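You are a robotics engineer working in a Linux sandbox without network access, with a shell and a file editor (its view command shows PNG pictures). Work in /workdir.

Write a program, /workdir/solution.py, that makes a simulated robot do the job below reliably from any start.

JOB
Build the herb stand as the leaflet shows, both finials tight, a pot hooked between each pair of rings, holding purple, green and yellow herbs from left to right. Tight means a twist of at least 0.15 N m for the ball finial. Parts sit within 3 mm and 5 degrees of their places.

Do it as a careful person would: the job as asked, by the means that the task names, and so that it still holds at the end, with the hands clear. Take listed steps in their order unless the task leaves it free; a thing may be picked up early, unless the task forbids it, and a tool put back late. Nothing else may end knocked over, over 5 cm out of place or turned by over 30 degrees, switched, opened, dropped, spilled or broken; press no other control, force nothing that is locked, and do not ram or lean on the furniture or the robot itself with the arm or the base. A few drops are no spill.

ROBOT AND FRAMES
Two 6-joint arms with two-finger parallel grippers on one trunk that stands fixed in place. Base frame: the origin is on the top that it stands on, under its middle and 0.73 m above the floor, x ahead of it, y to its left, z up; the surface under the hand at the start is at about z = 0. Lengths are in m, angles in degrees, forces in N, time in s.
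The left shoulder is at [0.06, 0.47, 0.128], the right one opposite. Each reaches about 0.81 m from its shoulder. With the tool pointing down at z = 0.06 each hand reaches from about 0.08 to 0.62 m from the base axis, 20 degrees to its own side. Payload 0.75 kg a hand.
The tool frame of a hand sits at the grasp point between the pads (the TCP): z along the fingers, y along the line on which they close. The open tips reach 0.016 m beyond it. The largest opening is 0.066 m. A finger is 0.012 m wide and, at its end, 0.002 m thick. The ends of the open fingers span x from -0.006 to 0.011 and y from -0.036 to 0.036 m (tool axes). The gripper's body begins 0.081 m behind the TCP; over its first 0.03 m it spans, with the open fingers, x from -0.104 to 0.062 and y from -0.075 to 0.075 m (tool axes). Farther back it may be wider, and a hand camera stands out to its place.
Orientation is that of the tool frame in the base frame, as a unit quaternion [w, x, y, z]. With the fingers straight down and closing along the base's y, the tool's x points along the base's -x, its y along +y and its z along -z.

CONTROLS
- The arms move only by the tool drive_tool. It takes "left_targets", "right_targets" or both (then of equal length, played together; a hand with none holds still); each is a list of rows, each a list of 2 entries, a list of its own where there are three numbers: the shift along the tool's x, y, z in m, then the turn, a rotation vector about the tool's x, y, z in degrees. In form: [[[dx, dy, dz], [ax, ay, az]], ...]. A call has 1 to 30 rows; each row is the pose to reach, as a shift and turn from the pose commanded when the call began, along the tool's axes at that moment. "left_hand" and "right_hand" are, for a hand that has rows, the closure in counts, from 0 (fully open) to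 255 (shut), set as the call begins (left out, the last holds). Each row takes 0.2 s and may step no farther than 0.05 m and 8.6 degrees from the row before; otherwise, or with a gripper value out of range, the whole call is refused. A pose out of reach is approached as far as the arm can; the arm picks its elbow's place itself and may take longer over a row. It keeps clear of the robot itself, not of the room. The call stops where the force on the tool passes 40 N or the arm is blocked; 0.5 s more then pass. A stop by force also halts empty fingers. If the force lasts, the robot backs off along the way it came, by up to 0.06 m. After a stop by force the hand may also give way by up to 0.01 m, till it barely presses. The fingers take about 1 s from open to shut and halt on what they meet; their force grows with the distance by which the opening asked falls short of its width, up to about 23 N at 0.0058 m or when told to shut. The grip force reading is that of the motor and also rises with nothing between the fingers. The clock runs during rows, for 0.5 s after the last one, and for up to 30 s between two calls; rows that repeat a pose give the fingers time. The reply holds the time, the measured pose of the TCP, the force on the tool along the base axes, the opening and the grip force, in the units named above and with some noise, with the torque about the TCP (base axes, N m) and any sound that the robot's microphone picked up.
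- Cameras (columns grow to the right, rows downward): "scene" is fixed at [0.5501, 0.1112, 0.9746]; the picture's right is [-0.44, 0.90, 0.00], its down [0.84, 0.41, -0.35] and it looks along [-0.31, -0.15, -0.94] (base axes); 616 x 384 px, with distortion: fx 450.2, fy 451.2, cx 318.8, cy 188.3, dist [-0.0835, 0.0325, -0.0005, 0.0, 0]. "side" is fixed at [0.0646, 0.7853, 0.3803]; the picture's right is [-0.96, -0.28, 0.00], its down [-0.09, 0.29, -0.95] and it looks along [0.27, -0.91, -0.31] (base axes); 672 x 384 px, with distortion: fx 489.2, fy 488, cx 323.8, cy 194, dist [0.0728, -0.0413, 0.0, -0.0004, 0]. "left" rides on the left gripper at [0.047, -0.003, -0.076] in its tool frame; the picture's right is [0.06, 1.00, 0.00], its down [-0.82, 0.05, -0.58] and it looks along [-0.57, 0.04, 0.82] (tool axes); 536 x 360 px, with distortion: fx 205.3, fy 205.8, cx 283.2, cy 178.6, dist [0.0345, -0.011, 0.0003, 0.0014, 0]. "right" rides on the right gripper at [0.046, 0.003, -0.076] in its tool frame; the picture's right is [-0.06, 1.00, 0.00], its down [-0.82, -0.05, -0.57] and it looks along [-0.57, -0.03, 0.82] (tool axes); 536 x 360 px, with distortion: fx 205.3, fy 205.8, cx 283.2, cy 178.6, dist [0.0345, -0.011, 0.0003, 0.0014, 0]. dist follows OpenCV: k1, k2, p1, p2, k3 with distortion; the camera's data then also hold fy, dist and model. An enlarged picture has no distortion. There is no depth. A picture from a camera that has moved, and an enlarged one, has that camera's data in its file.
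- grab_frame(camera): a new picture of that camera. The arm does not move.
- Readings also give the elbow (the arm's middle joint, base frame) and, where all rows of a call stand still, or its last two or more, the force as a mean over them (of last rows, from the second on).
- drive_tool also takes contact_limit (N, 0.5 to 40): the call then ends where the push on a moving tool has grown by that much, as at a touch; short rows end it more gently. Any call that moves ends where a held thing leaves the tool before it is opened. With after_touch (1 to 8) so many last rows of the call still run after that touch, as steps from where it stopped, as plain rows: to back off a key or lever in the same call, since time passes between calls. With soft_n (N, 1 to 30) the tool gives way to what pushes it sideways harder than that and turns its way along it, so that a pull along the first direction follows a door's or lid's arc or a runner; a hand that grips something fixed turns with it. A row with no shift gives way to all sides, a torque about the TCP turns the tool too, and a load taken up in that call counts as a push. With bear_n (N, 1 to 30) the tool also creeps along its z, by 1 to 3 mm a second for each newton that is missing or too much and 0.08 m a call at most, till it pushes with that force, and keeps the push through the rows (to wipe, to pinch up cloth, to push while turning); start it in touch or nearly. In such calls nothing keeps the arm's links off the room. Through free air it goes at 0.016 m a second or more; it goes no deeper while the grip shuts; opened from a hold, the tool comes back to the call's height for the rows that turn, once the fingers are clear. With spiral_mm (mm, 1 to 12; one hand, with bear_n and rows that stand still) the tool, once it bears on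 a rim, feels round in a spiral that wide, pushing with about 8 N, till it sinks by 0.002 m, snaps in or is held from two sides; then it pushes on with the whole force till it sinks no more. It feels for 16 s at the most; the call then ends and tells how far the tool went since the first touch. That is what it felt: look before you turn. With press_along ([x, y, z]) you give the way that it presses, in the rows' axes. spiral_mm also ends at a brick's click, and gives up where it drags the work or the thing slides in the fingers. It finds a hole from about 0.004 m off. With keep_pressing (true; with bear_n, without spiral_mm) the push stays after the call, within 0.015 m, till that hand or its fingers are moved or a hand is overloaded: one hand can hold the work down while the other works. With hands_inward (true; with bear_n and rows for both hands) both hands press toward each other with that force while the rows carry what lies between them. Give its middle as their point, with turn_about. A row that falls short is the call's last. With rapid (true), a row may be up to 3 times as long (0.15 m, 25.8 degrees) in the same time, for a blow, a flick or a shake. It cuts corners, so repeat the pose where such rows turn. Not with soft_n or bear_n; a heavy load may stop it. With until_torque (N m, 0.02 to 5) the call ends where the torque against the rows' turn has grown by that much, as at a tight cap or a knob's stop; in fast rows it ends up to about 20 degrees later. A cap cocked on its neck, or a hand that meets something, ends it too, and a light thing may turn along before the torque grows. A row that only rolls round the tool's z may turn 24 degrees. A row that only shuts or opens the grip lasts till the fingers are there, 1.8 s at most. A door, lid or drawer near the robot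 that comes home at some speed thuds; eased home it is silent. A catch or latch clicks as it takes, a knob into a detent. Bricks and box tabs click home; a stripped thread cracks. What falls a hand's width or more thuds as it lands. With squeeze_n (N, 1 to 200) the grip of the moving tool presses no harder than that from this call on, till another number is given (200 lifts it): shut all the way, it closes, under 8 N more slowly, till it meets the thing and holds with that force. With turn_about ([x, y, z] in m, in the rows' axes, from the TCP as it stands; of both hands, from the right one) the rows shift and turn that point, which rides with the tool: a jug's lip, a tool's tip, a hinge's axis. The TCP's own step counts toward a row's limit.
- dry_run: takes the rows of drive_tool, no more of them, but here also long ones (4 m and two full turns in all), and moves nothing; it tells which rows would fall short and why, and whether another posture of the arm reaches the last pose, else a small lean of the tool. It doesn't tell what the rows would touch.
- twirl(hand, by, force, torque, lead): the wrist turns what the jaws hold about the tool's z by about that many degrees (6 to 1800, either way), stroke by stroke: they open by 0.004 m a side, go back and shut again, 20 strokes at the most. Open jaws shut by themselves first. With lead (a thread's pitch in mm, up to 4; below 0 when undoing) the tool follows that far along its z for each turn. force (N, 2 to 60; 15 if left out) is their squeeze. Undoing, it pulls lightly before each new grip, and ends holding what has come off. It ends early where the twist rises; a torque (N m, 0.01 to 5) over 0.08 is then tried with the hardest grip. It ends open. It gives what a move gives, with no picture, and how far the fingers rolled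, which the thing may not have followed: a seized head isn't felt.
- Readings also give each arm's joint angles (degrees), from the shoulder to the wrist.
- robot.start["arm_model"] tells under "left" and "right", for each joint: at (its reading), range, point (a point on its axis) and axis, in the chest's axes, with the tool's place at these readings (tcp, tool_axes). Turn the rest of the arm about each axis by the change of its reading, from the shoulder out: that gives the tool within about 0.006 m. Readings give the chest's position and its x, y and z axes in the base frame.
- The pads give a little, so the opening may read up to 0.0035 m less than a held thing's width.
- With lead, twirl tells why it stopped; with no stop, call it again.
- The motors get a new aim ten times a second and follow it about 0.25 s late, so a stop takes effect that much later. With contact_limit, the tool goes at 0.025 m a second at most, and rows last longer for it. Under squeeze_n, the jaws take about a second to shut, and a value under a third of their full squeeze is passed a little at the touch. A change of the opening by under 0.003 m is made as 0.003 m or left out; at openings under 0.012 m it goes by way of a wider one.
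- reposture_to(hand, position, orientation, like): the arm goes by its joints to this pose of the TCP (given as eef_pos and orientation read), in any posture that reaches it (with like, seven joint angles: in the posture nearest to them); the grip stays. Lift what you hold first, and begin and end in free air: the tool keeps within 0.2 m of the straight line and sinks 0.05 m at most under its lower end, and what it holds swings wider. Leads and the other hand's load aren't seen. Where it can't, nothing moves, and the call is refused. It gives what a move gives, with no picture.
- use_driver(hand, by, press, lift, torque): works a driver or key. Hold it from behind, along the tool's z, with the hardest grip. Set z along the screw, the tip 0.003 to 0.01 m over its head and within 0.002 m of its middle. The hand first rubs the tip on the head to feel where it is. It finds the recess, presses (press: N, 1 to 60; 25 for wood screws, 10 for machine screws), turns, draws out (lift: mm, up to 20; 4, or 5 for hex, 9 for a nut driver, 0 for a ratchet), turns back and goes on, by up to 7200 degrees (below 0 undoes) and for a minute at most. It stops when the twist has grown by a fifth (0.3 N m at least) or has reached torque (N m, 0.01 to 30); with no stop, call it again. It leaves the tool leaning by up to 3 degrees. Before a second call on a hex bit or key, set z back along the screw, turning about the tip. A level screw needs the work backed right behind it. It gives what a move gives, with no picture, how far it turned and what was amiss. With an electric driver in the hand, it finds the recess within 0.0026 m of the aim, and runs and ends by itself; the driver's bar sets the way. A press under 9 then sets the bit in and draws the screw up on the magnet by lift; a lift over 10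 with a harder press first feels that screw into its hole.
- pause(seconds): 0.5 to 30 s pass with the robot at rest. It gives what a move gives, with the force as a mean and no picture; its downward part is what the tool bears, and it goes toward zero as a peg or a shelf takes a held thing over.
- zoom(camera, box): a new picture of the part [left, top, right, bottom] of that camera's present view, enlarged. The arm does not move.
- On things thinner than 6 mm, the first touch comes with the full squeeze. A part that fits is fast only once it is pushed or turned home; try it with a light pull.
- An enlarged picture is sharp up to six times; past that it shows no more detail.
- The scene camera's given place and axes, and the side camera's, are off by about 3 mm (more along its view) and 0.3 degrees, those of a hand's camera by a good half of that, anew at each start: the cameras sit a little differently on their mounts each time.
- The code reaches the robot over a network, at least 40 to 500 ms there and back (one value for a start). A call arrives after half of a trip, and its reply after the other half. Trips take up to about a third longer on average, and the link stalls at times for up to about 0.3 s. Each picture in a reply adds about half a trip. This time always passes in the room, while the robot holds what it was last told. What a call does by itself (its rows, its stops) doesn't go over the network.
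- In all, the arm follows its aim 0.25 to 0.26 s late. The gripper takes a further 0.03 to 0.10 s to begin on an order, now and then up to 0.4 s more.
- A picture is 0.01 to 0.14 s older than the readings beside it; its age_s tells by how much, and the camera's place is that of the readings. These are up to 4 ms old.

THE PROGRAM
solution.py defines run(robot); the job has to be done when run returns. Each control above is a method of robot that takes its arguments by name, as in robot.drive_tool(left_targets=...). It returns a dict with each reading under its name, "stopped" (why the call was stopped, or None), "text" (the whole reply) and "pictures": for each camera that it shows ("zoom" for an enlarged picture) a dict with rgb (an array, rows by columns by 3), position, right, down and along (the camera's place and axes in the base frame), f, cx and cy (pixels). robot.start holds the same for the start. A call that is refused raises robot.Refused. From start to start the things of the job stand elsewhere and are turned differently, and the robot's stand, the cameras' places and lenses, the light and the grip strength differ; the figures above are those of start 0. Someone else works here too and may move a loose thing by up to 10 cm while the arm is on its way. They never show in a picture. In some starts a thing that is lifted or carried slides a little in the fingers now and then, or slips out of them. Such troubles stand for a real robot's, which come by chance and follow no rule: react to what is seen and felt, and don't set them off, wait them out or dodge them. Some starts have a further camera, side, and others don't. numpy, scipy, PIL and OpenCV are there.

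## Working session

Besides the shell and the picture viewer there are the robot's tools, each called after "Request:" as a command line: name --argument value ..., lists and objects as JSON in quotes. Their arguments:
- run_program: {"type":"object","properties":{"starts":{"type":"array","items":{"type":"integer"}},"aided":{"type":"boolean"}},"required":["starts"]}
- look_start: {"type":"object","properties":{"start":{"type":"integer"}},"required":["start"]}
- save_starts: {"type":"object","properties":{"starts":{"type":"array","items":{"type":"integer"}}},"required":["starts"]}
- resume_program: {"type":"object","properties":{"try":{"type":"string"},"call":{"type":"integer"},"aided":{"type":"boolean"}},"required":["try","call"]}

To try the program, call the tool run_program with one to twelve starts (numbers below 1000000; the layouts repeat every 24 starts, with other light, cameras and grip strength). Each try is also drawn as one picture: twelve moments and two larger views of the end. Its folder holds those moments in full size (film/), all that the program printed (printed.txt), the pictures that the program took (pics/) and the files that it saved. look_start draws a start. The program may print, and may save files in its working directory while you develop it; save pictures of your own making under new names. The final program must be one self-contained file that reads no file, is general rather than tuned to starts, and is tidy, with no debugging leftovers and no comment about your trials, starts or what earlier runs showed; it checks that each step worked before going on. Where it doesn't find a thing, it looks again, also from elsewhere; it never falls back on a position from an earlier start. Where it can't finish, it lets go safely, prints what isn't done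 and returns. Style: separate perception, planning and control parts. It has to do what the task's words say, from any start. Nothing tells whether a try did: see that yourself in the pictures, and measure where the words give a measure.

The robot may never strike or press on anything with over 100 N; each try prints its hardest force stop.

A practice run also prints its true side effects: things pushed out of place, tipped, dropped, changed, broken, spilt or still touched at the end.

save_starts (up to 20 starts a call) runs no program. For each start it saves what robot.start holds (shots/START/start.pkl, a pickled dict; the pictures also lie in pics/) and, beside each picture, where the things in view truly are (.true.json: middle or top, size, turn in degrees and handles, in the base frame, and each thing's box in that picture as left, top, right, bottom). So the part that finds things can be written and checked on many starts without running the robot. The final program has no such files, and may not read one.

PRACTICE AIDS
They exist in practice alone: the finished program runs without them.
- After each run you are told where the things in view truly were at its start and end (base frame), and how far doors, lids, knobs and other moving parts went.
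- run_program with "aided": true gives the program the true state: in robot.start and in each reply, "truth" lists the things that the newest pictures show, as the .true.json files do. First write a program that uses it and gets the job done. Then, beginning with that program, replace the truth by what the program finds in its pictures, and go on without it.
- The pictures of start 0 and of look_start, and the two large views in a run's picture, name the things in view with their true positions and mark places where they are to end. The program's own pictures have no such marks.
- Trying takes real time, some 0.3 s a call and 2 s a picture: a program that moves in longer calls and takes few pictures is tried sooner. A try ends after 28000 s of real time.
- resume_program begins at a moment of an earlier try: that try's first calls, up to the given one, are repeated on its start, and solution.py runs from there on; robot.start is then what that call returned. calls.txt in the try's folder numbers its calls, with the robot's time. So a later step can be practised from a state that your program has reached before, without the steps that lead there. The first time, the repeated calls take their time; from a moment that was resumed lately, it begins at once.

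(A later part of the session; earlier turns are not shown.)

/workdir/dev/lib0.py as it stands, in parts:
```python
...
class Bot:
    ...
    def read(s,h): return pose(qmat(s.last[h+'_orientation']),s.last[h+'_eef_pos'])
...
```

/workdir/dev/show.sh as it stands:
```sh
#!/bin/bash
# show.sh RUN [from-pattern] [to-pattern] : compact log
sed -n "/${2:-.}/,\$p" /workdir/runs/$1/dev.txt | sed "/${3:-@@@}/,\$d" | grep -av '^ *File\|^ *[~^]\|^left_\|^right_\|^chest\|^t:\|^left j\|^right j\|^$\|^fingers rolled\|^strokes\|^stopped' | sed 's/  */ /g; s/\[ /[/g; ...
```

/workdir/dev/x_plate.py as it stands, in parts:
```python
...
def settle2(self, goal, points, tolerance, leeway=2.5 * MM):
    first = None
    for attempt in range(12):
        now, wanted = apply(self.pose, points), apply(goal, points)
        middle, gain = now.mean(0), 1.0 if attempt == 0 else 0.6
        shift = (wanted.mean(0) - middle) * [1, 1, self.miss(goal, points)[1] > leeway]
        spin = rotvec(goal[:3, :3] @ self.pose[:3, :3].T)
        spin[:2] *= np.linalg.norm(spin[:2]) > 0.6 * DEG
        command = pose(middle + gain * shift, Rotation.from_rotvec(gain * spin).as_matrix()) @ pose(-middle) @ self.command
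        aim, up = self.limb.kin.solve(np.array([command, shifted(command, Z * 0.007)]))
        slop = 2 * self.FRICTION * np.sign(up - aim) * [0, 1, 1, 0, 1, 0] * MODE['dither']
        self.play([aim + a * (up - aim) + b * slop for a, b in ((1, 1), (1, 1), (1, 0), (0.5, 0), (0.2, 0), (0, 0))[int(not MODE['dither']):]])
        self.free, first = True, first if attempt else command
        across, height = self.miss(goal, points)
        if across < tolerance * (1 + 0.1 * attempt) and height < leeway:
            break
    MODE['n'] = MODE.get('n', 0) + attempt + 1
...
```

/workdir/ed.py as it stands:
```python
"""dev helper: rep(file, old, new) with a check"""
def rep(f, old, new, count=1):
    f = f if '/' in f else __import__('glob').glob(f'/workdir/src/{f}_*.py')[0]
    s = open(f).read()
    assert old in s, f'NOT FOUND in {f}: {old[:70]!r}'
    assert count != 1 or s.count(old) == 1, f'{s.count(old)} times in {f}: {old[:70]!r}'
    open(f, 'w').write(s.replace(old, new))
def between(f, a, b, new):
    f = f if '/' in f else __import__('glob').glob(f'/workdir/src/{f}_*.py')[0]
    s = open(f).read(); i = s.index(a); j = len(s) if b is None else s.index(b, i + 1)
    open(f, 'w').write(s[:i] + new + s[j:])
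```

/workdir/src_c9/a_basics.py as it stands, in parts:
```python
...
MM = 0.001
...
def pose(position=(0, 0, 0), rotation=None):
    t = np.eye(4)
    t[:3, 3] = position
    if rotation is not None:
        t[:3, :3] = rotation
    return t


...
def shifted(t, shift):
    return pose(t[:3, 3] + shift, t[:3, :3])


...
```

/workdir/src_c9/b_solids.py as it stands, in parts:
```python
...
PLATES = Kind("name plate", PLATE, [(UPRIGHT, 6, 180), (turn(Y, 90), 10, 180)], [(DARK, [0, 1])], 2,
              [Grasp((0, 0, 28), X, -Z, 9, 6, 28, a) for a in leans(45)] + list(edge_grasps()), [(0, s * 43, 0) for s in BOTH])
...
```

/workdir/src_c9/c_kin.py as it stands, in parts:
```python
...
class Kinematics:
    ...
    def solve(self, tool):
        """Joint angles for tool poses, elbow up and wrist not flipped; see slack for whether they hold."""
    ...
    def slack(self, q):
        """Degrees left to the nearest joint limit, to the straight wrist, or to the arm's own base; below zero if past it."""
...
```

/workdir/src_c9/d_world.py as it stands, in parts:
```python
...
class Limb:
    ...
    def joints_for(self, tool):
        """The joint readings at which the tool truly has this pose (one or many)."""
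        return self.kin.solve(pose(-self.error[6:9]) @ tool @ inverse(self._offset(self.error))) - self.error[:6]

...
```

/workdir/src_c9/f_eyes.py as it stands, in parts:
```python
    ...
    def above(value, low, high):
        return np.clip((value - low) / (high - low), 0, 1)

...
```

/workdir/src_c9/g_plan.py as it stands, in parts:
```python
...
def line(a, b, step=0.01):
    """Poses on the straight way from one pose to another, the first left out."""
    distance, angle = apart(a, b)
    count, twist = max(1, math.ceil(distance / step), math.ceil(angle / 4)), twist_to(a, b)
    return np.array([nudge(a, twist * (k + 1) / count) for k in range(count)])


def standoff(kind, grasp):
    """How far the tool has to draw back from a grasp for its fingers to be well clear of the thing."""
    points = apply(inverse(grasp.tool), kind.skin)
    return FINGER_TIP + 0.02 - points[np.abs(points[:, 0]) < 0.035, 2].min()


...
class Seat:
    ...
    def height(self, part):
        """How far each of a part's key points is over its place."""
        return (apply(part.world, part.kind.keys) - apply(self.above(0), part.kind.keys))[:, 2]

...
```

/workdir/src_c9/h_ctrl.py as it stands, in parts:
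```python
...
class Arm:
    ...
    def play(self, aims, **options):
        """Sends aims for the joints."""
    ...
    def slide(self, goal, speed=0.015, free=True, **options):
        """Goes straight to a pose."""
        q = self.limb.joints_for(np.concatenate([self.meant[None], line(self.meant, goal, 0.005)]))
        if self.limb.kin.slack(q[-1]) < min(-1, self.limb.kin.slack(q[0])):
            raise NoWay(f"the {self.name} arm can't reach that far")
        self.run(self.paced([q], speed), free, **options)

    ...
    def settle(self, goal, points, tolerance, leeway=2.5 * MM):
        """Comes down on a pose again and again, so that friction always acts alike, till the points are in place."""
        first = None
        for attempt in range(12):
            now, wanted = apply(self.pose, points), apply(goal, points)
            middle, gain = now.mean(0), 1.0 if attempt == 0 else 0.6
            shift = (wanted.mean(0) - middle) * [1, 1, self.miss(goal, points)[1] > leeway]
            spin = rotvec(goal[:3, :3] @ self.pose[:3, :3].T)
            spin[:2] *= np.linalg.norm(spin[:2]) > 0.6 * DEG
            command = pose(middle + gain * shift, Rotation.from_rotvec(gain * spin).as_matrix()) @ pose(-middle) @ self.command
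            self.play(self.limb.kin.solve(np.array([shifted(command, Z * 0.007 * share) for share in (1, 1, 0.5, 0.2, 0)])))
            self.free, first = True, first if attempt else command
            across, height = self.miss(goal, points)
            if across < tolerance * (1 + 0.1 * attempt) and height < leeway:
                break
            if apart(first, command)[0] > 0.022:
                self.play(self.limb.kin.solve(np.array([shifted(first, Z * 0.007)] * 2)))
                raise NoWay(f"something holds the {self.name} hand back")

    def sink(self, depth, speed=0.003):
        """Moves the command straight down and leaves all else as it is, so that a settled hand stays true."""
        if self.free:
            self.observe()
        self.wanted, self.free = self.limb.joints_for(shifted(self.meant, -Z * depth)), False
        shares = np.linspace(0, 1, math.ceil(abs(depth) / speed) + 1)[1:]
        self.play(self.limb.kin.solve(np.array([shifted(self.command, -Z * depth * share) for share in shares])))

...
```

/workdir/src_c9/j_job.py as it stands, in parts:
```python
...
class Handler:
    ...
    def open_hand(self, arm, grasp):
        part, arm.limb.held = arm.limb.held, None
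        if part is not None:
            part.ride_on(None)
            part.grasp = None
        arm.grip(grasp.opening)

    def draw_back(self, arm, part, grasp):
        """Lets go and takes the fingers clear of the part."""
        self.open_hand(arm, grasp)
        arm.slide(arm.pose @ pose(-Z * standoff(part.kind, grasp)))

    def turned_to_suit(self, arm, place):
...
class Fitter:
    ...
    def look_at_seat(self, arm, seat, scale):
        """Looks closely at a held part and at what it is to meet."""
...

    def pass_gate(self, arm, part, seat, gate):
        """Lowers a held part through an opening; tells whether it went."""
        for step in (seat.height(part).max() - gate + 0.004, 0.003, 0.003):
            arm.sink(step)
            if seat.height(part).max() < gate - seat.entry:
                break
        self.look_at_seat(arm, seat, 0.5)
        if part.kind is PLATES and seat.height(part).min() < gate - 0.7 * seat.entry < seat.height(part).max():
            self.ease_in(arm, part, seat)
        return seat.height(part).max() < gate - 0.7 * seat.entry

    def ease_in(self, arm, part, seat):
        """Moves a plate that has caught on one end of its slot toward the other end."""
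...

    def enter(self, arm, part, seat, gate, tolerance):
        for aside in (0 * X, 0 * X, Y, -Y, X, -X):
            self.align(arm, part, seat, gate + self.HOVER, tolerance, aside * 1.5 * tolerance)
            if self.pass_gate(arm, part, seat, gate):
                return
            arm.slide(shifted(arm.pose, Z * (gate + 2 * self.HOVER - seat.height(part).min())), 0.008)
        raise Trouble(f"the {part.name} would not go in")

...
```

```bash
cd /workdir; cat runs/031_start*/dev.txt | grep -a TRIAL | awk '{k=$2; n[k]++; ok[k]+=($4=="OK"); s[k]+=$6} END {for (k in n) print k, ok[k]"/"n[k], "settles", s[k]/n[k]}' | sort; for v in 1 3; do grep -ah "TRIAL v$v" runs/031_start*/dev.txt | cut -c7-190 | tr -s ' ' | head -24; done
```

```text
v0 10/24 settles 13.0833
v1 20/24 settles 12.125
v2 20/24 settles 14.5417
v3 24/24 settles 9.375
v1 r OK n 17 [-4.6 -3.7] (0.3 -0.0 4.4) (-0.0 -0.2 -3.7) 
v1 r no n 8 [-2.9 -0.9] (-0.1 0.2 5.7) (0.7 1.5 -0.8) (1.1 1.5 -1.3) (1.2 1.3 -1.9) 
v1 r OK n 5 [-5.5 -4.6] (0.4 0.1 3.4) (0.5 0.4 -1.4) (0.4 0.2 -4.5) 
v1 r no n 8 [-5.4 -1.2] (0.0 0.2 3.2) (0.4 1.0 -1.6) (1.0 0.0 -3.5) 
v1 r OK n 15 [-12.2 -5.7] (0.1 -0.4 4.3) (0.7 -0.3 -1.3) (0.7 -1.5 -3.9) (0.7 -1.5 -8.2) 
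v1 r OK n 5 [-8.2 -8.2] (-0.0 -0.3 4.2) (0.4 -0.3 -4.0) (0.3 -0.3 -7.0) 
v1 l OK n 30 [-4.9 -4.3] (0.3 0.0 3.8) (0.3 0.4 -3.9) 
v1 l OK n 34 [-5.7 -5.1] (-0.2 -0.1 2.4) (0.2 -0.4 -0.9) (0.4 -0.1 -4.7) 
v1 l OK n 12 [-5.6 -4.9] (0.3 -0.2 2.8) (0.4 -0.7 -1.6) (0.4 -0.3 -4.5) 
v1 l OK n 7 [-4.3 -4.4] (0.0 -0.1 5.0) (-0.3 -0.1 -4.0) 
v1 l OK n 5 [-4.4 -5.6] (-0.1 0.1 2.0) (0.1 -0.6 -2.0) (-0.0 -0.3 -5.3) 
v1 l OK n 11 [-5.5 -5.2] (-0.1 -0.1 4.8) (-0.2 -0.3 -2.0) (0.2 -0.6 -5.2) 
v1 l OK n 4 [-4.5 -4.7] (0.1 -0.0 3.9) (0.1 -0.2 -4.2) 
v1 l OK n 12 [-9. -4.2] (0.3 -0.1 5.3) (0.0 0.6 -3.2) (0.4 1.4 -4.9) 
v1 l no n 15 [-6.4 -1.6] (0.3 -0.0 4.2) (0.7 -1.1 -1.5) (0.8 -0.9 -2.0) (1.1 -0.1 -3.8) 
v1 l no n 4 [-9. -1.5] (-0.0 0.1 2.5) (0.7 -0.8 -1.5) (1.0 -0.7 -1.9) (1.1 0.9 -5.4) 
v1 l OK n 7 [-5.9 -5.3] (0.2 0.4 5.4) (0.4 0.1 -1.5) (0.2 0.1 -4.4) 
v1 l OK n 22 [-8.5 -7.6] (-0.1 0.2 2.2) (0.3 -0.2 -1.7) (0.4 0.2 -6.8) 
v1 r OK n 9 [-5.6 -4.7] (0.0 0.3 3.5) (0.2 0.7 -1.2) (0.3 1.1 -4.6) 
v1 r OK n 15 [-6.1 -5.6] (0.4 0.2 3.9) (-0.1 0.7 -2.5) (-0.1 0.6 -5.8) 
v1 r OK n 6 [-4.7 -5.2] (-0.1 0.1 5.8) (0.6 0.3 -4.8) 
v1 l OK n 16 [-5.5 -5.2] (0.0 0.5 4.9) (0.6 -0.1 -4.3) 
v1 l OK n 5 [-4.2 -3.5] (0.4 0.1 5.1) (0.3 0.1 -3.5) 
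v1 l OK n 19 [-7.6 -5.9] (0.0 0.2 2.9) (0.6 -0.1 -3.0) (0.5 0.1 -6.4) 
v3 r OK n 15 [-4.9 -4.3] (0.3 0.3 4.8) (0.0 0.0 3.7) (-0.0 -0.2 2.6) (-0.1 0.0 -0.2) (0.2 0.3 -1.0) (0.2 -0.4 -2.9) (0.1 -0.0 -4.2)
v3 r OK n 19 [-6.4 -5.9] (0.3 0.2 4.8) (-0.1 -0.3 3.3) (0.2 0.4 2.2) (0.2 0.6 1.8) (0.1 -0.2 -1.2) (0.1 -0.2 -1.7) (-0.0 -0.7 -2.4) (-0.1 -0.4 -5.6)
v3 r OK n 6 [-4.1 -3.9] (0.2 -0.1 4.9) (0.4 0.3 4.0) (0.6 1.2 2.1) (0.3 -0.0 -0.6) (0.2 0.4 -1.2) (0.2 -0.5 -3.9)
v3 r OK n 9 [-3.7 -3.3] (0.2 0.2 5.3) (-0.1 0.0 3.6) (-0.2 0.1 2.8) (-0.3 0.1 0.9) (-0.4 -0.4 -0.6) (-0.5 0.2 -1.7) (-0.1 0.7 -3.3)
v3 r OK n 7 [-4.3 -3.5] (-0.1 0.0 5.3) (-0.2 -0.3 4.7) (0.3 0.4 3.6) (0.3 0.2 1.3) (0.1 0.1 0.5) (0.3 0.2 -1.4) (0.2 0.0 -3.3)
v3 r OK n 6 [-5.8 -6.7] (-0.1 -0.3 5.0) (-0.2 -1.1 1.8) (-0.2 -1.2 0.0) (-0.2 -1.1 -0.4) (0.2 -0.5 -3.0) (0.1 -0.5 -4.0) (0.3 0.1 -5.4)
v3 l OK n 2 [-5. -5.1] (0.3 0.3 4.4) (0.1 -0.1 3.5) (0.5 -0.4 1.9) (-0.8 -0.6 -0.2) (-0.8 -0.9 -0.5) (-0.8 -0.3 -2.5) (-0.8 0.1 -4.3)
v3 l OK n 12 [-4. -4.] (-0.3 0.1 4.1) (-0.4 -0.1 4.0) (-0.6 0.0 1.9) (-0.7 -0.1 0.2) (-0.7 0.1 -0.1) (0.2 0.5 -2.7) (0.6 -0.1 -3.0)
v3 l OK n 8 [-4.4 -3.8] (-0.1 0.2 4.1) (0.0 -0.1 3.7) (-0.5 0.6 2.0) (-0.1 -0.0 1.3) (-0.4 0.4 -0.8) (0.1 -0.3 -2.8) (0.0 -0.5 -3.3)
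v3 l OK n 20 [-5.7 -5.7] (0.2 -0.1 2.2) (0.1 0.2 1.3) (-0.2 0.3 1.3) (-0.1 0.4 -0.6) (-0.1 -0.1 -1.1) (0.2 0.6 -2.7) (0.3 0.7 -5.9)
v3 l OK n 10 [-3.4 -3. ] (-0.3 -0.3 4.4) (-0.3 -1.1 3.9) (0.1 0.3 1.3) (0.1 0.1 0.8) (0.4 -0.6 0.3) (-0.1 0.8 -2.9) (0.1 0.7 -3.4)
v3 l OK n 12 [-3.9 -3.6] (-0.3 -0.3 5.4) (-0.3 -0.5 4.0) (-0.4 -0.5 2.6) (-0.5 0.4 0.3) (-0.7 0.6 -0.8) (0.0 -0.4 -2.5) (0.0 -0.4 -3.8)
v3 l OK n 2 [-3.1 -3. ] (0.3 -0.2 4.2) (-0.1 0.9 1.8) (-0.3 0.7 -0.6) (0.1 0.3 -1.6) (0.4 -0.5 -3.1)
v3 l OK n 5 [-7.9 -3.7] (-0.0 0.1 4.7) (0.1 -0.2 4.4) (-0.2 0.1 1.7) (-0.1 -0.3 0.5) (0.3 -0.7 -0.9) (0.3 -0.1 -2.2) (0.4 0.4 -3.0) (-0.0 0.8 -5.6)
v3 l OK n 8 [-7. -5.3] (0.0 0.0 4.3) (-0.0 -0.3 3.8) (-0.3 0.0 1.4) (-0.0 -0.4 0.5) (-0.3 0.4 -0.8) (-0.1 -0.3 -1.9) (0.1 -0.1 -2.7) (0.2 0.2 -3.1) (0.3 0.5 -6.4)
v3 l OK n 2 [-5. -5.2] (-0.1 -0.1 5.4) (-0.2 -0.8 4.9) (-0.5 -0.2 2.8) (-1.0 1.1 0.6) (-0.9 1.3 -0.7) (-0.4 0.8 -1.3) (0.1 0.9 -4.9)
v3 l OK n 7 [-5.6 -3.7] (-0.1 0.1 5.6) (-0.1 -0.1 3.9) (0.4 0.1 2.8) (0.2 -0.3 1.2) (0.2 -1.1 0.4) (0.4 0.7 -3.0) (0.5 0.5 -4.1)
v3 l OK n 24 [-5.1 -3.5] (-0.3 -0.1 3.5) (-0.7 0.2 1.6) (-0.8 0.5 1.0) (0.1 0.9 -1.1) (0.3 0.4 -3.5) (0.4 -0.2 -4.2)
v3 r OK n 5 [-3.9 -3.3] (0.1 0.4 4.2) (0.0 0.2 3.6) (0.2 1.0 2.0) (-0.2 -0.6 -1.5) (0.2 0.3 -1.7) (-0.1 -0.3 -2.6) (0.1 -0.4 -3.5)
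v3 r OK n 8 [-5.4 -4.2] (0.1 0.2 4.3) (-0.1 -0.5 2.6) (-0.1 0.0 1.9) (-0.0 0.2 -0.1) (0.3 0.1 -1.8) (0.0 0.1 -3.2) (0.1 -0.0 -4.6)
v3 r OK n 19 [-4.8 -4.3] (-0.1 0.4 4.2) (-0.4 0.3 3.0) (-0.1 0.2 2.2) (-0.2 -0.1 1.2) (-0.1 0.2 -0.9) (-0.1 1.2 -2.2) (-0.4 0.0 -4.1)
v3 l OK n 5 [-4.1 -4.1] (-0.1 0.2 3.0) (-0.3 -0.0 2.0) (-0.4 0.1 1.7) (-0.2 -0.3 0.6) (0.0 -0.5 -1.2) (0.2 0.3 -3.2) (0.3 0.1 -3.9)
v3 l OK n 7 [-5. -4.9] (-0.1 0.2 5.0) (0.3 -0.4 4.2) (-0.3 0.2 1.8) (-0.1 0.2 0.9) (0.1 -0.2 -0.3) (0.4 -0.5 -2.3) (0.4 0.6 -4.4)
v3 l OK n 7 [-5. -4.4] (0.1 0.3 5.3) (0.1 0.2 4.0) (0.0 0.3 3.0) (0.2 -0.1 1.3) (0.3 0.0 -0.0) (0.4 -0.0 -1.3) (0.4 0.1 -2.9) (0.7 0.2 -4.5)
```

```bash
cd /workdir && python3 - <<'E'
exec(open('ed.py').read())
rep('h','''            self.play(self.limb.kin.solve(np.array([shifted(command, Z * 0.007 * share) for share in (1, 1, 0.5, 0.2, 0)])))
''','''            aim, up = self.limb.kin.solve(np.array([command, shifted(command, Z * 0.007)]))
            past = up + 2 * self.FRICTION * np.sign(up - aim) * [0, 1, 1, 0, 1, 0]
            self.play([past, past] + [aim + share * (up - aim) for share in (1, 0.5, 0.2, 0)])
''')
rep('h','''    def sink(self, depth, speed=0.003):
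        """Moves the command straight down and leaves all else as it is, so that a settled hand stays true."""''','''    def sink(self, depth, aside=0.0):
        """Moves the command down, and aside to make up for a drift. All else is left as it is, so that a settled hand stays true."""''')
rep('h','''        shares = np.linspace(0, 1, math.ceil(abs(depth) / speed) + 1)[1:]
        self.play(self.limb.kin.solve(np.array([shifted(self.command, -Z * depth * share) for share in shares])))''','''        shares = np.linspace(0, 1, math.ceil(depth / 0.003) + 1)[1:]
        self.play(self.limb.kin.solve(np.array([shifted(self.command, (aside - Z * depth) * share) for share in shares])))''')
between('j','    def pass_gate(','    def enter(','''    def pass_gate(self, arm, part, seat, gate):
        """Lowers a held part through an opening; tells whether it went. The plate's slot has no lead-in, so the plate is steered."""
        depth, steered = seat.height(part).max() - gate + 0.004, part.kind is PLATES
        for step in [0.0015] * (math.ceil(depth / 0.0015) + 4) if steered else (max(depth, 0.001), 0.003, 0.003):
            off = (seat.above(0) - part.world)[:3, 3] * [1, 1, 0]
            arm.sink(step, steered * np.clip(0.7 * off, -MM, MM))
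            if seat.height(part).max() < gate - seat.entry:
                break
        self.look_at_seat(arm, seat, 0.5)
        return seat.height(part).max() < gate - 0.7 * seat.entry

''')
rep('j','''        """Lets go and takes the fingers clear of the part."""
        self.open_hand(arm, grasp)
        arm.slide(arm.pose @ pose(-Z * standoff(part.kind, grasp)))
''','''        """Lets go and takes the fingers clear of the part, or as far as the arm reaches."""
        self.open_hand(arm, grasp)
        way = line(arm.pose, arm.pose @ pose(-Z * standoff(part.kind, grasp)))
        reachable = arm.limb.kin.slack(arm.limb.joints_for(way)) > min(-1, arm.limb.kin.slack(arm.limb.q))
        if reachable.any():
            arm.slide(way[reachable][-1])
''')
E
grep -n "\.sink(" src/*.py; ls runs/030_start48/pics | grep png | sed -n 38,75p | tr '\n' ' '; W=150 dev/show.sh 030_start48 "INJECT" "@@@" | head -50
```

```text
src/j_job.py:62:            arm.sink(max(part.middle[2] - level, 0.001))
src/j_job.py:106:        arm.sink(part.world[2, 3] - at[2, 3] + 0.001)
src/j_job.py:239:            arm.sink(step, steered * np.clip(0.7 * off, -MM, MM))
src/j_job.py:259:            arm.sink(np.clip(before + 0.001, 0.002, 0.006))
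src/j_job.py:281:                arm.sink(0.0015)
src/j_job.py:291:        arm.sink(max(sunk, 0.0001))
051_zoom.png 052_zoom.png 055_left.png 056_zoom.png 059_left.png 070_zoom.png 071_zoom.png 072_zoom.png 073_zoom.png 074_zoom.png 075_zoom.png 076_zoom.png 077_zoom.png 078_zoom.png 079_zoom.png 080_zoom.png 081_scene.png 082_zoom.png 083_zoom.png 084_zoom.png 086_zoom.png 087_zoom.png 089_zoom.png 090_zoom.png 092_side.png 093_zoom.png 095_zoom.png 096_zoom.png 098_zoom.png 100_zoom.png 101_zoom.png 103_zoom.png 104_scene.png 105_zoom.png 106_zoom.png 107_zoom.png 108_zoom.png 110_zoom.png INJECT DROP [52] post at [385. 249. 128.]
post: the post has left the left hand
 [57] foot [-0.5 -0.1 -0. ] r[-0. 0. -0.] scene says [-0.1 -0.1 -0. ] r[-0. 0. -0.] 1.00
SEARCH [67] {'post': 1}
 [69] presence post 0.12162162162162163
 [70] recognise post 0.31 [630. -238. 78.] tilt 1 head 36 E(241.9 -35.8 -7.9 t1/0)
 [71] recognise post 0.18 [625. -235. 10.] tilt 93 head -179 E(236.8 -33.2 -75.5 t93/0)
 [72] recognise post 0.32 [630. -238. 78.] tilt 2 head 44 E(241.6 -35.8 -7.9 t2/0)
 [73] recognise post 0.23 [564. -230. 13.] tilt 85 head 171 E(176.1 -27.4 -72.9 t85/0)
 [74] recognise post 0.25 [379. 252. 86.] tilt 0 head 1 E(0.7 4.1 0.1 t0/7)
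 [75] recognise post 0.17 [381. 258. 86.] tilt 0 head 44 E(2.7 10.2 0.1 t0/7)
 [77] presence post 0.1694915254237288
 [78] recognise post 0.62 [320. 214. 27.] tilt 81 head 34 E(-59.0 -34.1 -58.9 t81/7)
 [79] recognise post 0.48 [290. 198. 18.] tilt 94 head 15 E(-88.7 -49.9 -67.8 t94/7)
 [80] recognise post 0.62 [326. 214. 27.] tilt 81 head 26 E(-52.3 -34.2 -58.9 t81/7)
 [81] recognise post 0.59 [323. 218. 29.] tilt 79 head 28 E(-55.3 -29.9 -56.5 t79/7)
 [82] recognise post 0.49 [285. 198. 18.] tilt 93 head 16 E(-93.6 -50.1 -67.9 t93/7)
 [83] recognise post 0.34 [453. 117. 11.] tilt 94 head 109 E(74.4 -131.9 -75.3 t94/7)
 [85] presence post 0.12162162162162163
 [86] recognise post 0.33 [629. -238. 78.] tilt 2 head 42 E(240.7 -35.7 -7.9 t2/0)
 [87] recognise post 0.26 [633. -236. 78.] tilt 1 head 5 E(245.3 -33.9 -7.9 t1/0)
 [88] recognise post 0.31 [629. -238. 78.] tilt 2 head 57 E(241.2 -35.5 -8.0 t2/0)
 [89] recognise post 0.21 [564. -230. 13.] tilt 86 head 171 E(176.1 -27.4 -72.9 t86/0)
 [90] recognise post 0.27 [379. 252. 86.] tilt 0 head 0 E(0.7 4.1 0.1 t0/7)
 [91] recognise post 0.16 [382. 259. 86.] tilt 0 head 49 E(3.3 10.9 0.1 t0/7)
 [93] l d0.6/0.18 m 0.97
 [95] presence post 0.22580645161290322
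 [96] recognise post 0.60 [380. 249. 86.] tilt 2 head -0 E(1.0 0.5 0.2 t2/7)
 [97] recognise post 0.24 [435. 229. 18.] tilt 93 head 148 E(56.8 -18.9 -67.5 t93/7)
 [98] recognise post 0.80 [380. 249. 86.] tilt 2 head 0 E(1.1 0.5 0.2 t2/7)
 [99] recognise post 0.43 [381. 248. 86.] tilt 2 head 48 E(2.1 -0.5 0.0 t2/7)
 [100] recognise post 0.24 [350. 265. 86.] tilt 0 head -2 E(-28.5 17.1 0.1 t0/7)
 [101] recognise post 0.40 [459. 223. 10.] tilt 94 head 159 E(80.8 -25.4 -75.7 t94/7)
 [103] l d0.8/0.18 m 0.91
 [105] presence post 0.043478260869565216
 [106] recognise post 0.43 [380. 266. 86.] tilt 1 head -0 E(1.4 18.0 0.1 t1/7)
 [107] recognise post 0.35 [380. 266. 86.] tilt 0 head -1 E(1.3 17.9 0.1 t0/7)
 [108] recognise post 0.43 [287. 200. 41.] tilt 85 head 179 E(-91.6 -47.9 -45.0 t85/7)
 [109] recognise post 0.41 [324. 199. 38.] tilt 93 head 179 E(-55.0 -49.1 -47.7 t93/7)
 [110] recognise post 0.14 [253. 276. 86.] tilt 0 head -7 E(-125.4 27.9 0.1 t0/7)
 [111] recognise post 0.34 [271. 52. 41.] tilt 85 head 85 E(-108.3 -195.7 -45.0 t85/7)
 [113] l d0.5/0.06 m 0.97
 [115] presence post None
 [116] recognise post 0.41 [356. 164. 38.] tilt 96 head -89 E(-22.8 -83.8 -47.7 t96/7)
 [117] recognise post 0.41 [356. 160. 38.] tilt 96 head -92 E(-22.9 -88.6 -47.7 t96/7)
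 [118] recognise post 0.46 [356. 116. 41.] tilt 86 head -92 E(-23.4 -131.7 -44.6 t86/7)
 [119] recognise post 0.49 [356. 117. 38.] tilt 93 head -86 E(-22.8 -131.0 -47.8 t93/7)
 [120] recognise post 0.26 [360. 212. 18.] tilt 93 head -90 E(-19.1 -36.5 -67.6 t93/7)
 [121] recognise post 0.14 [367. 208. 18.] tilt 93 head -96 E(-11.7 -39.7 -67.6 t93/7)
 [123] l d0.5/0.07 m 0.95
```

```bash
cd /workdir && cat dev/conf.json && cat build.sh && wc -l src/*.py && cat src/h_ctrl.py
```

```text
{"script":"x_plate.py","cap":1800}
#!/bin/bash
cd /workdir
if [ "$1" = final ]; then cat src/*.py > solution.py; else cat src/*.py dev/harness.py > solution.py; fi
python3 -c "import ast;ast.parse(open('/workdir/solution.py').read())" && wc -l solution.py
   105 src/a_basics.py
   231 src/b_solids.py
    72 src/c_kin.py
   262 src/d_world.py
   276 src/e_fit.py
   381 src/f_eyes.py
   381 src/g_plan.py
   207 src/h_ctrl.py
   129 src/i_job.py
   503 src/j_job.py
  2547 total

# ======================================================================================
# Control: driving an arm
# ======================================================================================

FULL_SQUEEZE = 200


class Trouble(Exception):
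    """A step did not go as planned; it may be tried anew."""


class NoWay(Trouble):
    """An arm can't get to a pose, or was stopped on its way."""


class Unseen(Trouble):
    """A held part can't be made out in the pictures."""


class Missing(Trouble):
    """A part was searched for from everywhere, in vain."""


class Lost(Trouble):
    """A part is not where it was thought to be."""

    def __init__(self, part, how):
        super().__init__(f"the {part.name} {how}")
        self.part = part


class Arm:
    """Drives one arm to true poses.

    Each joint trails its aim by a sag, and by its friction times a drag that goes from -1 to 1
    with the way the joint last moved. Both are followed from the readings while the arm is free.
    """

    FRICTION = np.array([0.12, 0.65, 0.35, 0.15, 0.25, 0.25])
    MOST_LAG = 5.0

    def __init__(self, robot, world, planner, name):
        self.robot, self.world, self.planner, self.name = robot, world, planner, name
        self.limb = world.limbs[name]
        self.command, self.wanted, self.free = self.limb.read, self.limb.q, True
        self.sag, self.drag = np.zeros(6), np.zeros(6)
        self.reply = robot.start

    @property
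    def pose(self):
        return self.limb.hand.world

    @property
    def aim(self):
        return self.limb.kin.solve(self.command)

    @property
    def rolled(self):
        """The last joint's angle about the tool's z."""
        return self.limb.kin.sense * self.aim[5]

    @property
    def twist(self):
        """The torque that resists a roll about the tool's z."""
        return -float(np.dot(self.reply[f"{self.name}_torque"], self.pose[:3, 2]))

    def observe(self, dragged=False):
        """Splits how far the joints trail into sag and drag; the drag is known for the joints that just moved."""
        if np.abs(self.aim - self.limb.q).max() > self.MOST_LAG:
            self.take_over()
        lag = self.aim - self.limb.q
        self.drag = np.where(dragged, self.drag, np.clip((lag - self.sag) / self.FRICTION, -1, 1))
        self.sag, self.wanted = lag - self.FRICTION * self.drag, self.limb.q

    def take_over(self):
        """Takes up the command anew after the robot has changed it by itself."""
        self.wanted, self.command = self.limb.q, self.limb.kin.forward(self.limb.q + self.sag + self.FRICTION * self.drag)
        if "is now the measured one" in self.reply["text"]:
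            self.command = self.limb.read

    def send(self, twists, **options):
        """Sends twists from the commanded pose as the rows of one call; gives the reason if they were not all played."""
        rows = [[t[:3].tolist(), (t[3:] / DEG).tolist()] for t in twists]
        try:
            self.reply = self.robot.drive_tool(**{f"{self.name}_targets": rows}, **options)
        except self.robot.Refused as refusal:
            raise NoWay(f"a move of the {self.name} arm was refused: {refusal}") from refusal
        for hand, limb in self.world.limbs.items():
            limb.note(tool_pose(self.reply, hand), self.reply[f"{hand}_finger_gap"])
        self.command = nudge(self.command, twists[-1])
        reason = self.reply["stopped"] or ("out of reach" if "out of reach" in self.reply["text"] else None)
        if reason:
            self.free = False
            self.take_over()
        if self.limb.held is not None and self.limb.gap < self.limb.held.grasp.width * 0.4 - 0.0005:
            raise Lost(self.limb.held, f"has left the {self.name} hand")
        return reason

    def play(self, aims, **options):
        """Sends aims for the joints."""
        poses = list(self.limb.kin.forward(np.array(aims)))
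        if apart(self.command, poses[0])[0] > 0.045 or apart(self.command, poses[0])[1] > 8:
            poses[:1] = line(self.command, poses[0], 0.03)
        while poses:
            twists = [twist_to(self.command, p) for p in poses[:30]]
            twists = list(itertools.takewhile(lambda t: np.linalg.norm(t[3:]) < 150 * DEG, twists))
            poses = poses[len(twists):]
            if reason := self.send(twists, **options):
                raise NoWay(f"the {self.name} arm was stopped: {reason}")

    def run(self, path, free=True, **options):
        """Moves through joint readings; free tells that the hand touches nothing at the end."""
        if self.free:
            self.observe()
        aims, stroke = [], np.zeros(6)
        for q in path:
            step, self.wanted = q - self.wanted, q
            self.drag = np.clip(self.drag + step / 0.15, -1, 1)
            stroke = np.where(stroke * step < 0, step, stroke + step)
            aims.append(q + self.sag + self.FRICTION * self.drag)
        self.free = False
        self.play(aims, **options)
        if free:
            self.free = True
            self.observe(np.abs(stroke) > 0.5)

    def paced(self, legs, speed=0.03):
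        """Rows along legs of joint readings, which slow down at the end of each leg."""
        rows = []
        for leg in legs:
            tools = self.limb.kin.forward(leg)
            steps = [apart(a, b) for a, b in zip(tools, tools[1:])]
            marks = np.cumsum([0] + [max(distance / speed, angle / 6, 1e-6) for distance, angle in steps])
            if marks[-1] > 0.01:
                count = math.ceil(marks[-1])
                at = np.linspace(0, marks[-1], count + 1)[1:]
                at = np.r_[at[:-1], marks[-1] - np.array([0.4, 0]) * marks[-1] / count]
                rows += list(np.array([np.interp(at, marks, joint) for joint in leg.T]).T)
        return rows or [legs[-1][-1]]

    def closure(self, gap):
        return {} if gap is None else {f"{self.name}_hand": int(round(255 * (1 - min(gap / WIDEST, 1))))}

    def travel(self, goal, gap=None):
        """Goes to a pose by a way that is clear of all things."""
        way = self.planner.way_to(self.name, goal, max(gap or 0, self.limb.gap))
        if way is None:
            raise NoWay(f"the {self.name} arm has no clear way")
        self.run(self.paced(way), **self.closure(gap))

    @property
    def meant(self):
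        """The pose that the hand would have if nothing were in its way."""
        return self.pose if self.free else self.limb.true_pose(self.wanted)

    def slide(self, goal, speed=0.015, free=True, **options):
        """Goes straight to a pose."""
        q = self.limb.joints_for(np.concatenate([self.meant[None], line(self.meant, goal, 0.005)]))
        if self.limb.kin.slack(q[-1]) < min(-1, self.limb.kin.slack(q[0])):
            raise NoWay(f"the {self.name} arm can't reach that far")
        self.run(self.paced([q], speed), free, **options)

    def miss(self, goal, points):
        """How far points that ride with the tool are from where they would be at the goal: across, and in height."""
        off = apply(self.pose, points) - apply(goal, points)
        return np.linalg.norm(off[:, :2], axis=1).max(), np.abs(off[:, 2]).max()

    def settle(self, goal, points, tolerance, leeway=2.5 * MM):
        """Comes down on a pose again and again, so that friction always acts alike, till the points are in place."""
        first = None
        for attempt in range(12):
            now, wanted = apply(self.pose, points), apply(goal, points)
            middle, gain = now.mean(0), 1.0 if attempt == 0 else 0.6
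            shift = (wanted.mean(0) - middle) * [1, 1, self.miss(goal, points)[1] > leeway]
            spin = rotvec(goal[:3, :3] @ self.pose[:3, :3].T)
            spin[:2] *= np.linalg.norm(spin[:2]) > 0.6 * DEG
            command = pose(middle + gain * shift, Rotation.from_rotvec(gain * spin).as_matrix()) @ pose(-middle) @ self.command
            aim, up = self.limb.kin.solve(np.array([command, shifted(command, Z * 0.007)]))
            past = up + 2 * self.FRICTION * np.sign(up - aim) * [0, 1, 1, 0, 1, 0]
            self.play([past, past] + [aim + share * (up - aim) for share in (1, 0.5, 0.2, 0)])
            self.free, first = True, first if attempt else command
            across, height = self.miss(goal, points)
            if across < tolerance * (1 + 0.1 * attempt) and height < leeway:
                break
            if apart(first, command)[0] > 0.022:
                self.play(self.limb.kin.solve(np.array([shifted(first, Z * 0.007)] * 2)))
                raise NoWay(f"something holds the {self.name} hand back")

    def sink(self, depth, aside=0.0):
        """Moves the command down, and aside to make up for a drift. All else is left as it is, so that a settled hand stays true."""
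        if self.free:
            self.observe()
        self.wanted, self.free = self.limb.joints_for(shifted(self.meant, -Z * depth)), False
        shares = np.linspace(0, 1, math.ceil(depth / 0.003) + 1)[1:]
        self.play(self.limb.kin.solve(np.array([shifted(self.command, (aside - Z * depth) * share) for share in shares])))

    def roll(self, degrees, step=20, **options):
        """Turns the last joint alone, about the tool's z; tells whether something stopped it."""
        shares = np.linspace(0, 1, math.ceil(abs(degrees) / step + 0.001) + 1)[1:]
        reason = self.send(np.outer(shares, np.r_[0, 0, 0, Z * degrees * DEG]), **options)
        self.wanted = np.r_[self.wanted[:5], self.limb.q[5]]
        return bool(reason and self.reply["stopped"])

    def grip(self, gap, **options):
        """Opens or shuts the fingers where the hand is."""
        self.play([self.aim] * 5, **self.closure(gap), **options)
```

```bash
cd /workdir && cat src/i_job.py
```

```text
# ======================================================================================
# The job: finding the parts
# ======================================================================================

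KIT = {ROUND_RAILS: 1, SQUARE_RAILS: 1, POTS: 3, HERBS: 3, POSTS: 2, PLATES: 1, FINIALS: 2}
HOLDERS = [(POSTS, (HOLDER_X, s * HOLDER_Y, BOARD_TOP)) for s in BOTH] + [(PLATES, (PLATE_HOLDER_X, 0, BOARD_TOP))]
COLOURS = ("purple", "green", "yellow")


class Scout:
    """Moves the arms out of the way or to good viewpoints, and has the eyes find what is missing."""

    def __init__(self, world, eyes, arms):
        self.world, self.eyes, self.arms = world, eyes, arms
        self.not_found = {}

    def park(self, hand):
        arm, goal = self.arms[hand], pose((0.34, SIDE[hand] * 0.45, 0.3), pointing_down())
        if apart(arm.pose, goal)[0] > 0.04:
            arm.travel(goal, None if arm.limb.held else WIDEST)

    def park_both(self):
        """Parks the hands; one may have to wait till the other is out of its way."""
        with contextlib.suppress(NoWay):
            self.park("left")
        self.park("right")
        self.park("left")

    def watch(self, hand, points, but=()):
        """Brings a free hand to where it has a good view of some points; tells whether it got there."""
        for tool in self.arms[hand].planner.vantages(hand, points, but)[:5]:
            with contextlib.suppress(NoWay):
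                self.arms[hand].travel(tool, WIDEST)
                return True
        return False

    def viewpoints(self):
        """Yields camera after camera: the fixed ones with the arms parked, then the hands' from over the table."""
        self.park_both()
        yield from (camera for camera in ("scene", "side", "scene") if camera in self.eyes.whole)
        for hand in HANDS:
            for x, y in ((0.24, 0.3), (0.36, 0.3), (0.33, 0.14), (0.2, 0.1)):
                with contextlib.suppress(NoWay):
                    self.arms[hand].travel(pose((x, SIDE[hand] * y, 0.28), pointing_down(0, 15)))
                    if self.world.board is not None:
                        self.eyes.look([hand])
                    yield hand
            self.park(hand)

    def survey(self):
        world, eyes = self.world, self.eyes
        eyes.find_mounts()
        camera = next((camera for camera in self.viewpoints() if eyes.find_board(camera)), None)
        if camera is None:
            raise Trouble("the foot of the stand is not to be seen")
        eyes.find_leaflet([eyes.shoot(camera)])
        for hand in HANDS:
            for at, yaw in (((-0.08, 0.14, 0.23), 0), ((-0.03, 0.2, 0.24), -90)):
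                with contextlib.suppress(NoWay):
                    self.arms[hand].travel(world.board.world @ pose(np.multiply(at, [1, SIDE[hand], 1]), pointing_down(SIDE[hand] * yaw)))
                    eyes.look([hand])
                    self.check_holders(hand)
            self.park(hand)
        self.search()

    def missing(self):
        return {kind: count - len(self.world.of_kind(kind)) for kind, count in KIT.items() if len(self.world.of_kind(kind)) < count}

    def check_holders(self, camera):
        """Looks whether missing parts stand in the board's holders."""
        world, eyes = self.world, self.eyes
        for kind, home in HOLDERS:
            part = Part(kind, world.board.world @ pose(np.array(home) * MM))
            part.spotter = camera
            known = any(np.linalg.norm(other.middle - part.middle) < 0.02 for other in world.of_kind(kind))
            if kind in self.missing() and not known and eyes.faces(camera, part.middle) and not eyes.doubted(camera, part):
                part.doubt_on_floor(0.6, 1.5)
                if (eyes.presence(camera, part) or 0) > 0.7:
                    world.parts.append(part)

    def search(self):
        """Looks for the parts of the kit whose places aren't known."""
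        world = self.world
        for round_, camera in enumerate(self.viewpoints()):
            view = self.eyes.shoot(camera)
            if camera == "side":
                self.eyes.orient([view], view.camera)
            self.check_holders(camera)
            for kind, count in self.missing().items():
                likely = kind in RAILS and round_ == 0
                near = apply(world.board.world, (-0.125 if likely else 0, 0, 0))
                self.eyes.spot(camera, view, kind, count, near, 0.15 if likely else 0.7)
            if not self.missing():
                break
        else:
            self.eyes.disproved.clear()
        self.not_found = self.missing()
        self.park_both()
        herbs = [herb for herb in world.of_kind(HERBS) if herb.colour is None]
        left = [colour for colour in COLOURS if colour not in [herb.colour for herb in world.of_kind(HERBS)]]
        names = max(itertools.permutations(left, len(herbs)), key=lambda order: sum(h.bloom.get(c, 0.1) for h, c in zip(herbs, order)))
        for herb, colour in zip(herbs, names):
            herb.colour = colour

    def review(self, seat):
        """With the arms parked, checks that the foot and the loose parts are still where they were, and looks for those that aren't.

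        A post or plate that stands, and a part that is at its seat, show too little from above to be judged.
        """
        self.park_both()
        self.eyes.follow_foot("scene")
        for part in self.world.loose():
            if not seat.near(part) and not (part.kind in (POSTS, PLATES) and part.upright):
                part.doubt_on_floor(2, 1 if part.kind in RAILS else 4, 2)
                share = self.eyes.presence("scene", part)
                if share is not None and share < 0.45:
                    self.world.parts.remove(part)
        if self.missing() and (seat.kind in self.missing() or self.missing() != self.not_found):
            self.search()

    def confirm(self, part):
        """Has the nearer hand take a close look at a part."""
        hand = "left" if part.middle[1] > 0 else "right"
        if self.watch(hand, part.corners(), [part]):
            part.doubt_on_floor(2.5, 1 if part.kind in RAILS else 4, 2)
            if part not in self.eyes.look([hand], [part], [(hand, part.corners())]):
                raise Lost(part, "is not where it seemed to be")
            self.park(hand)
```

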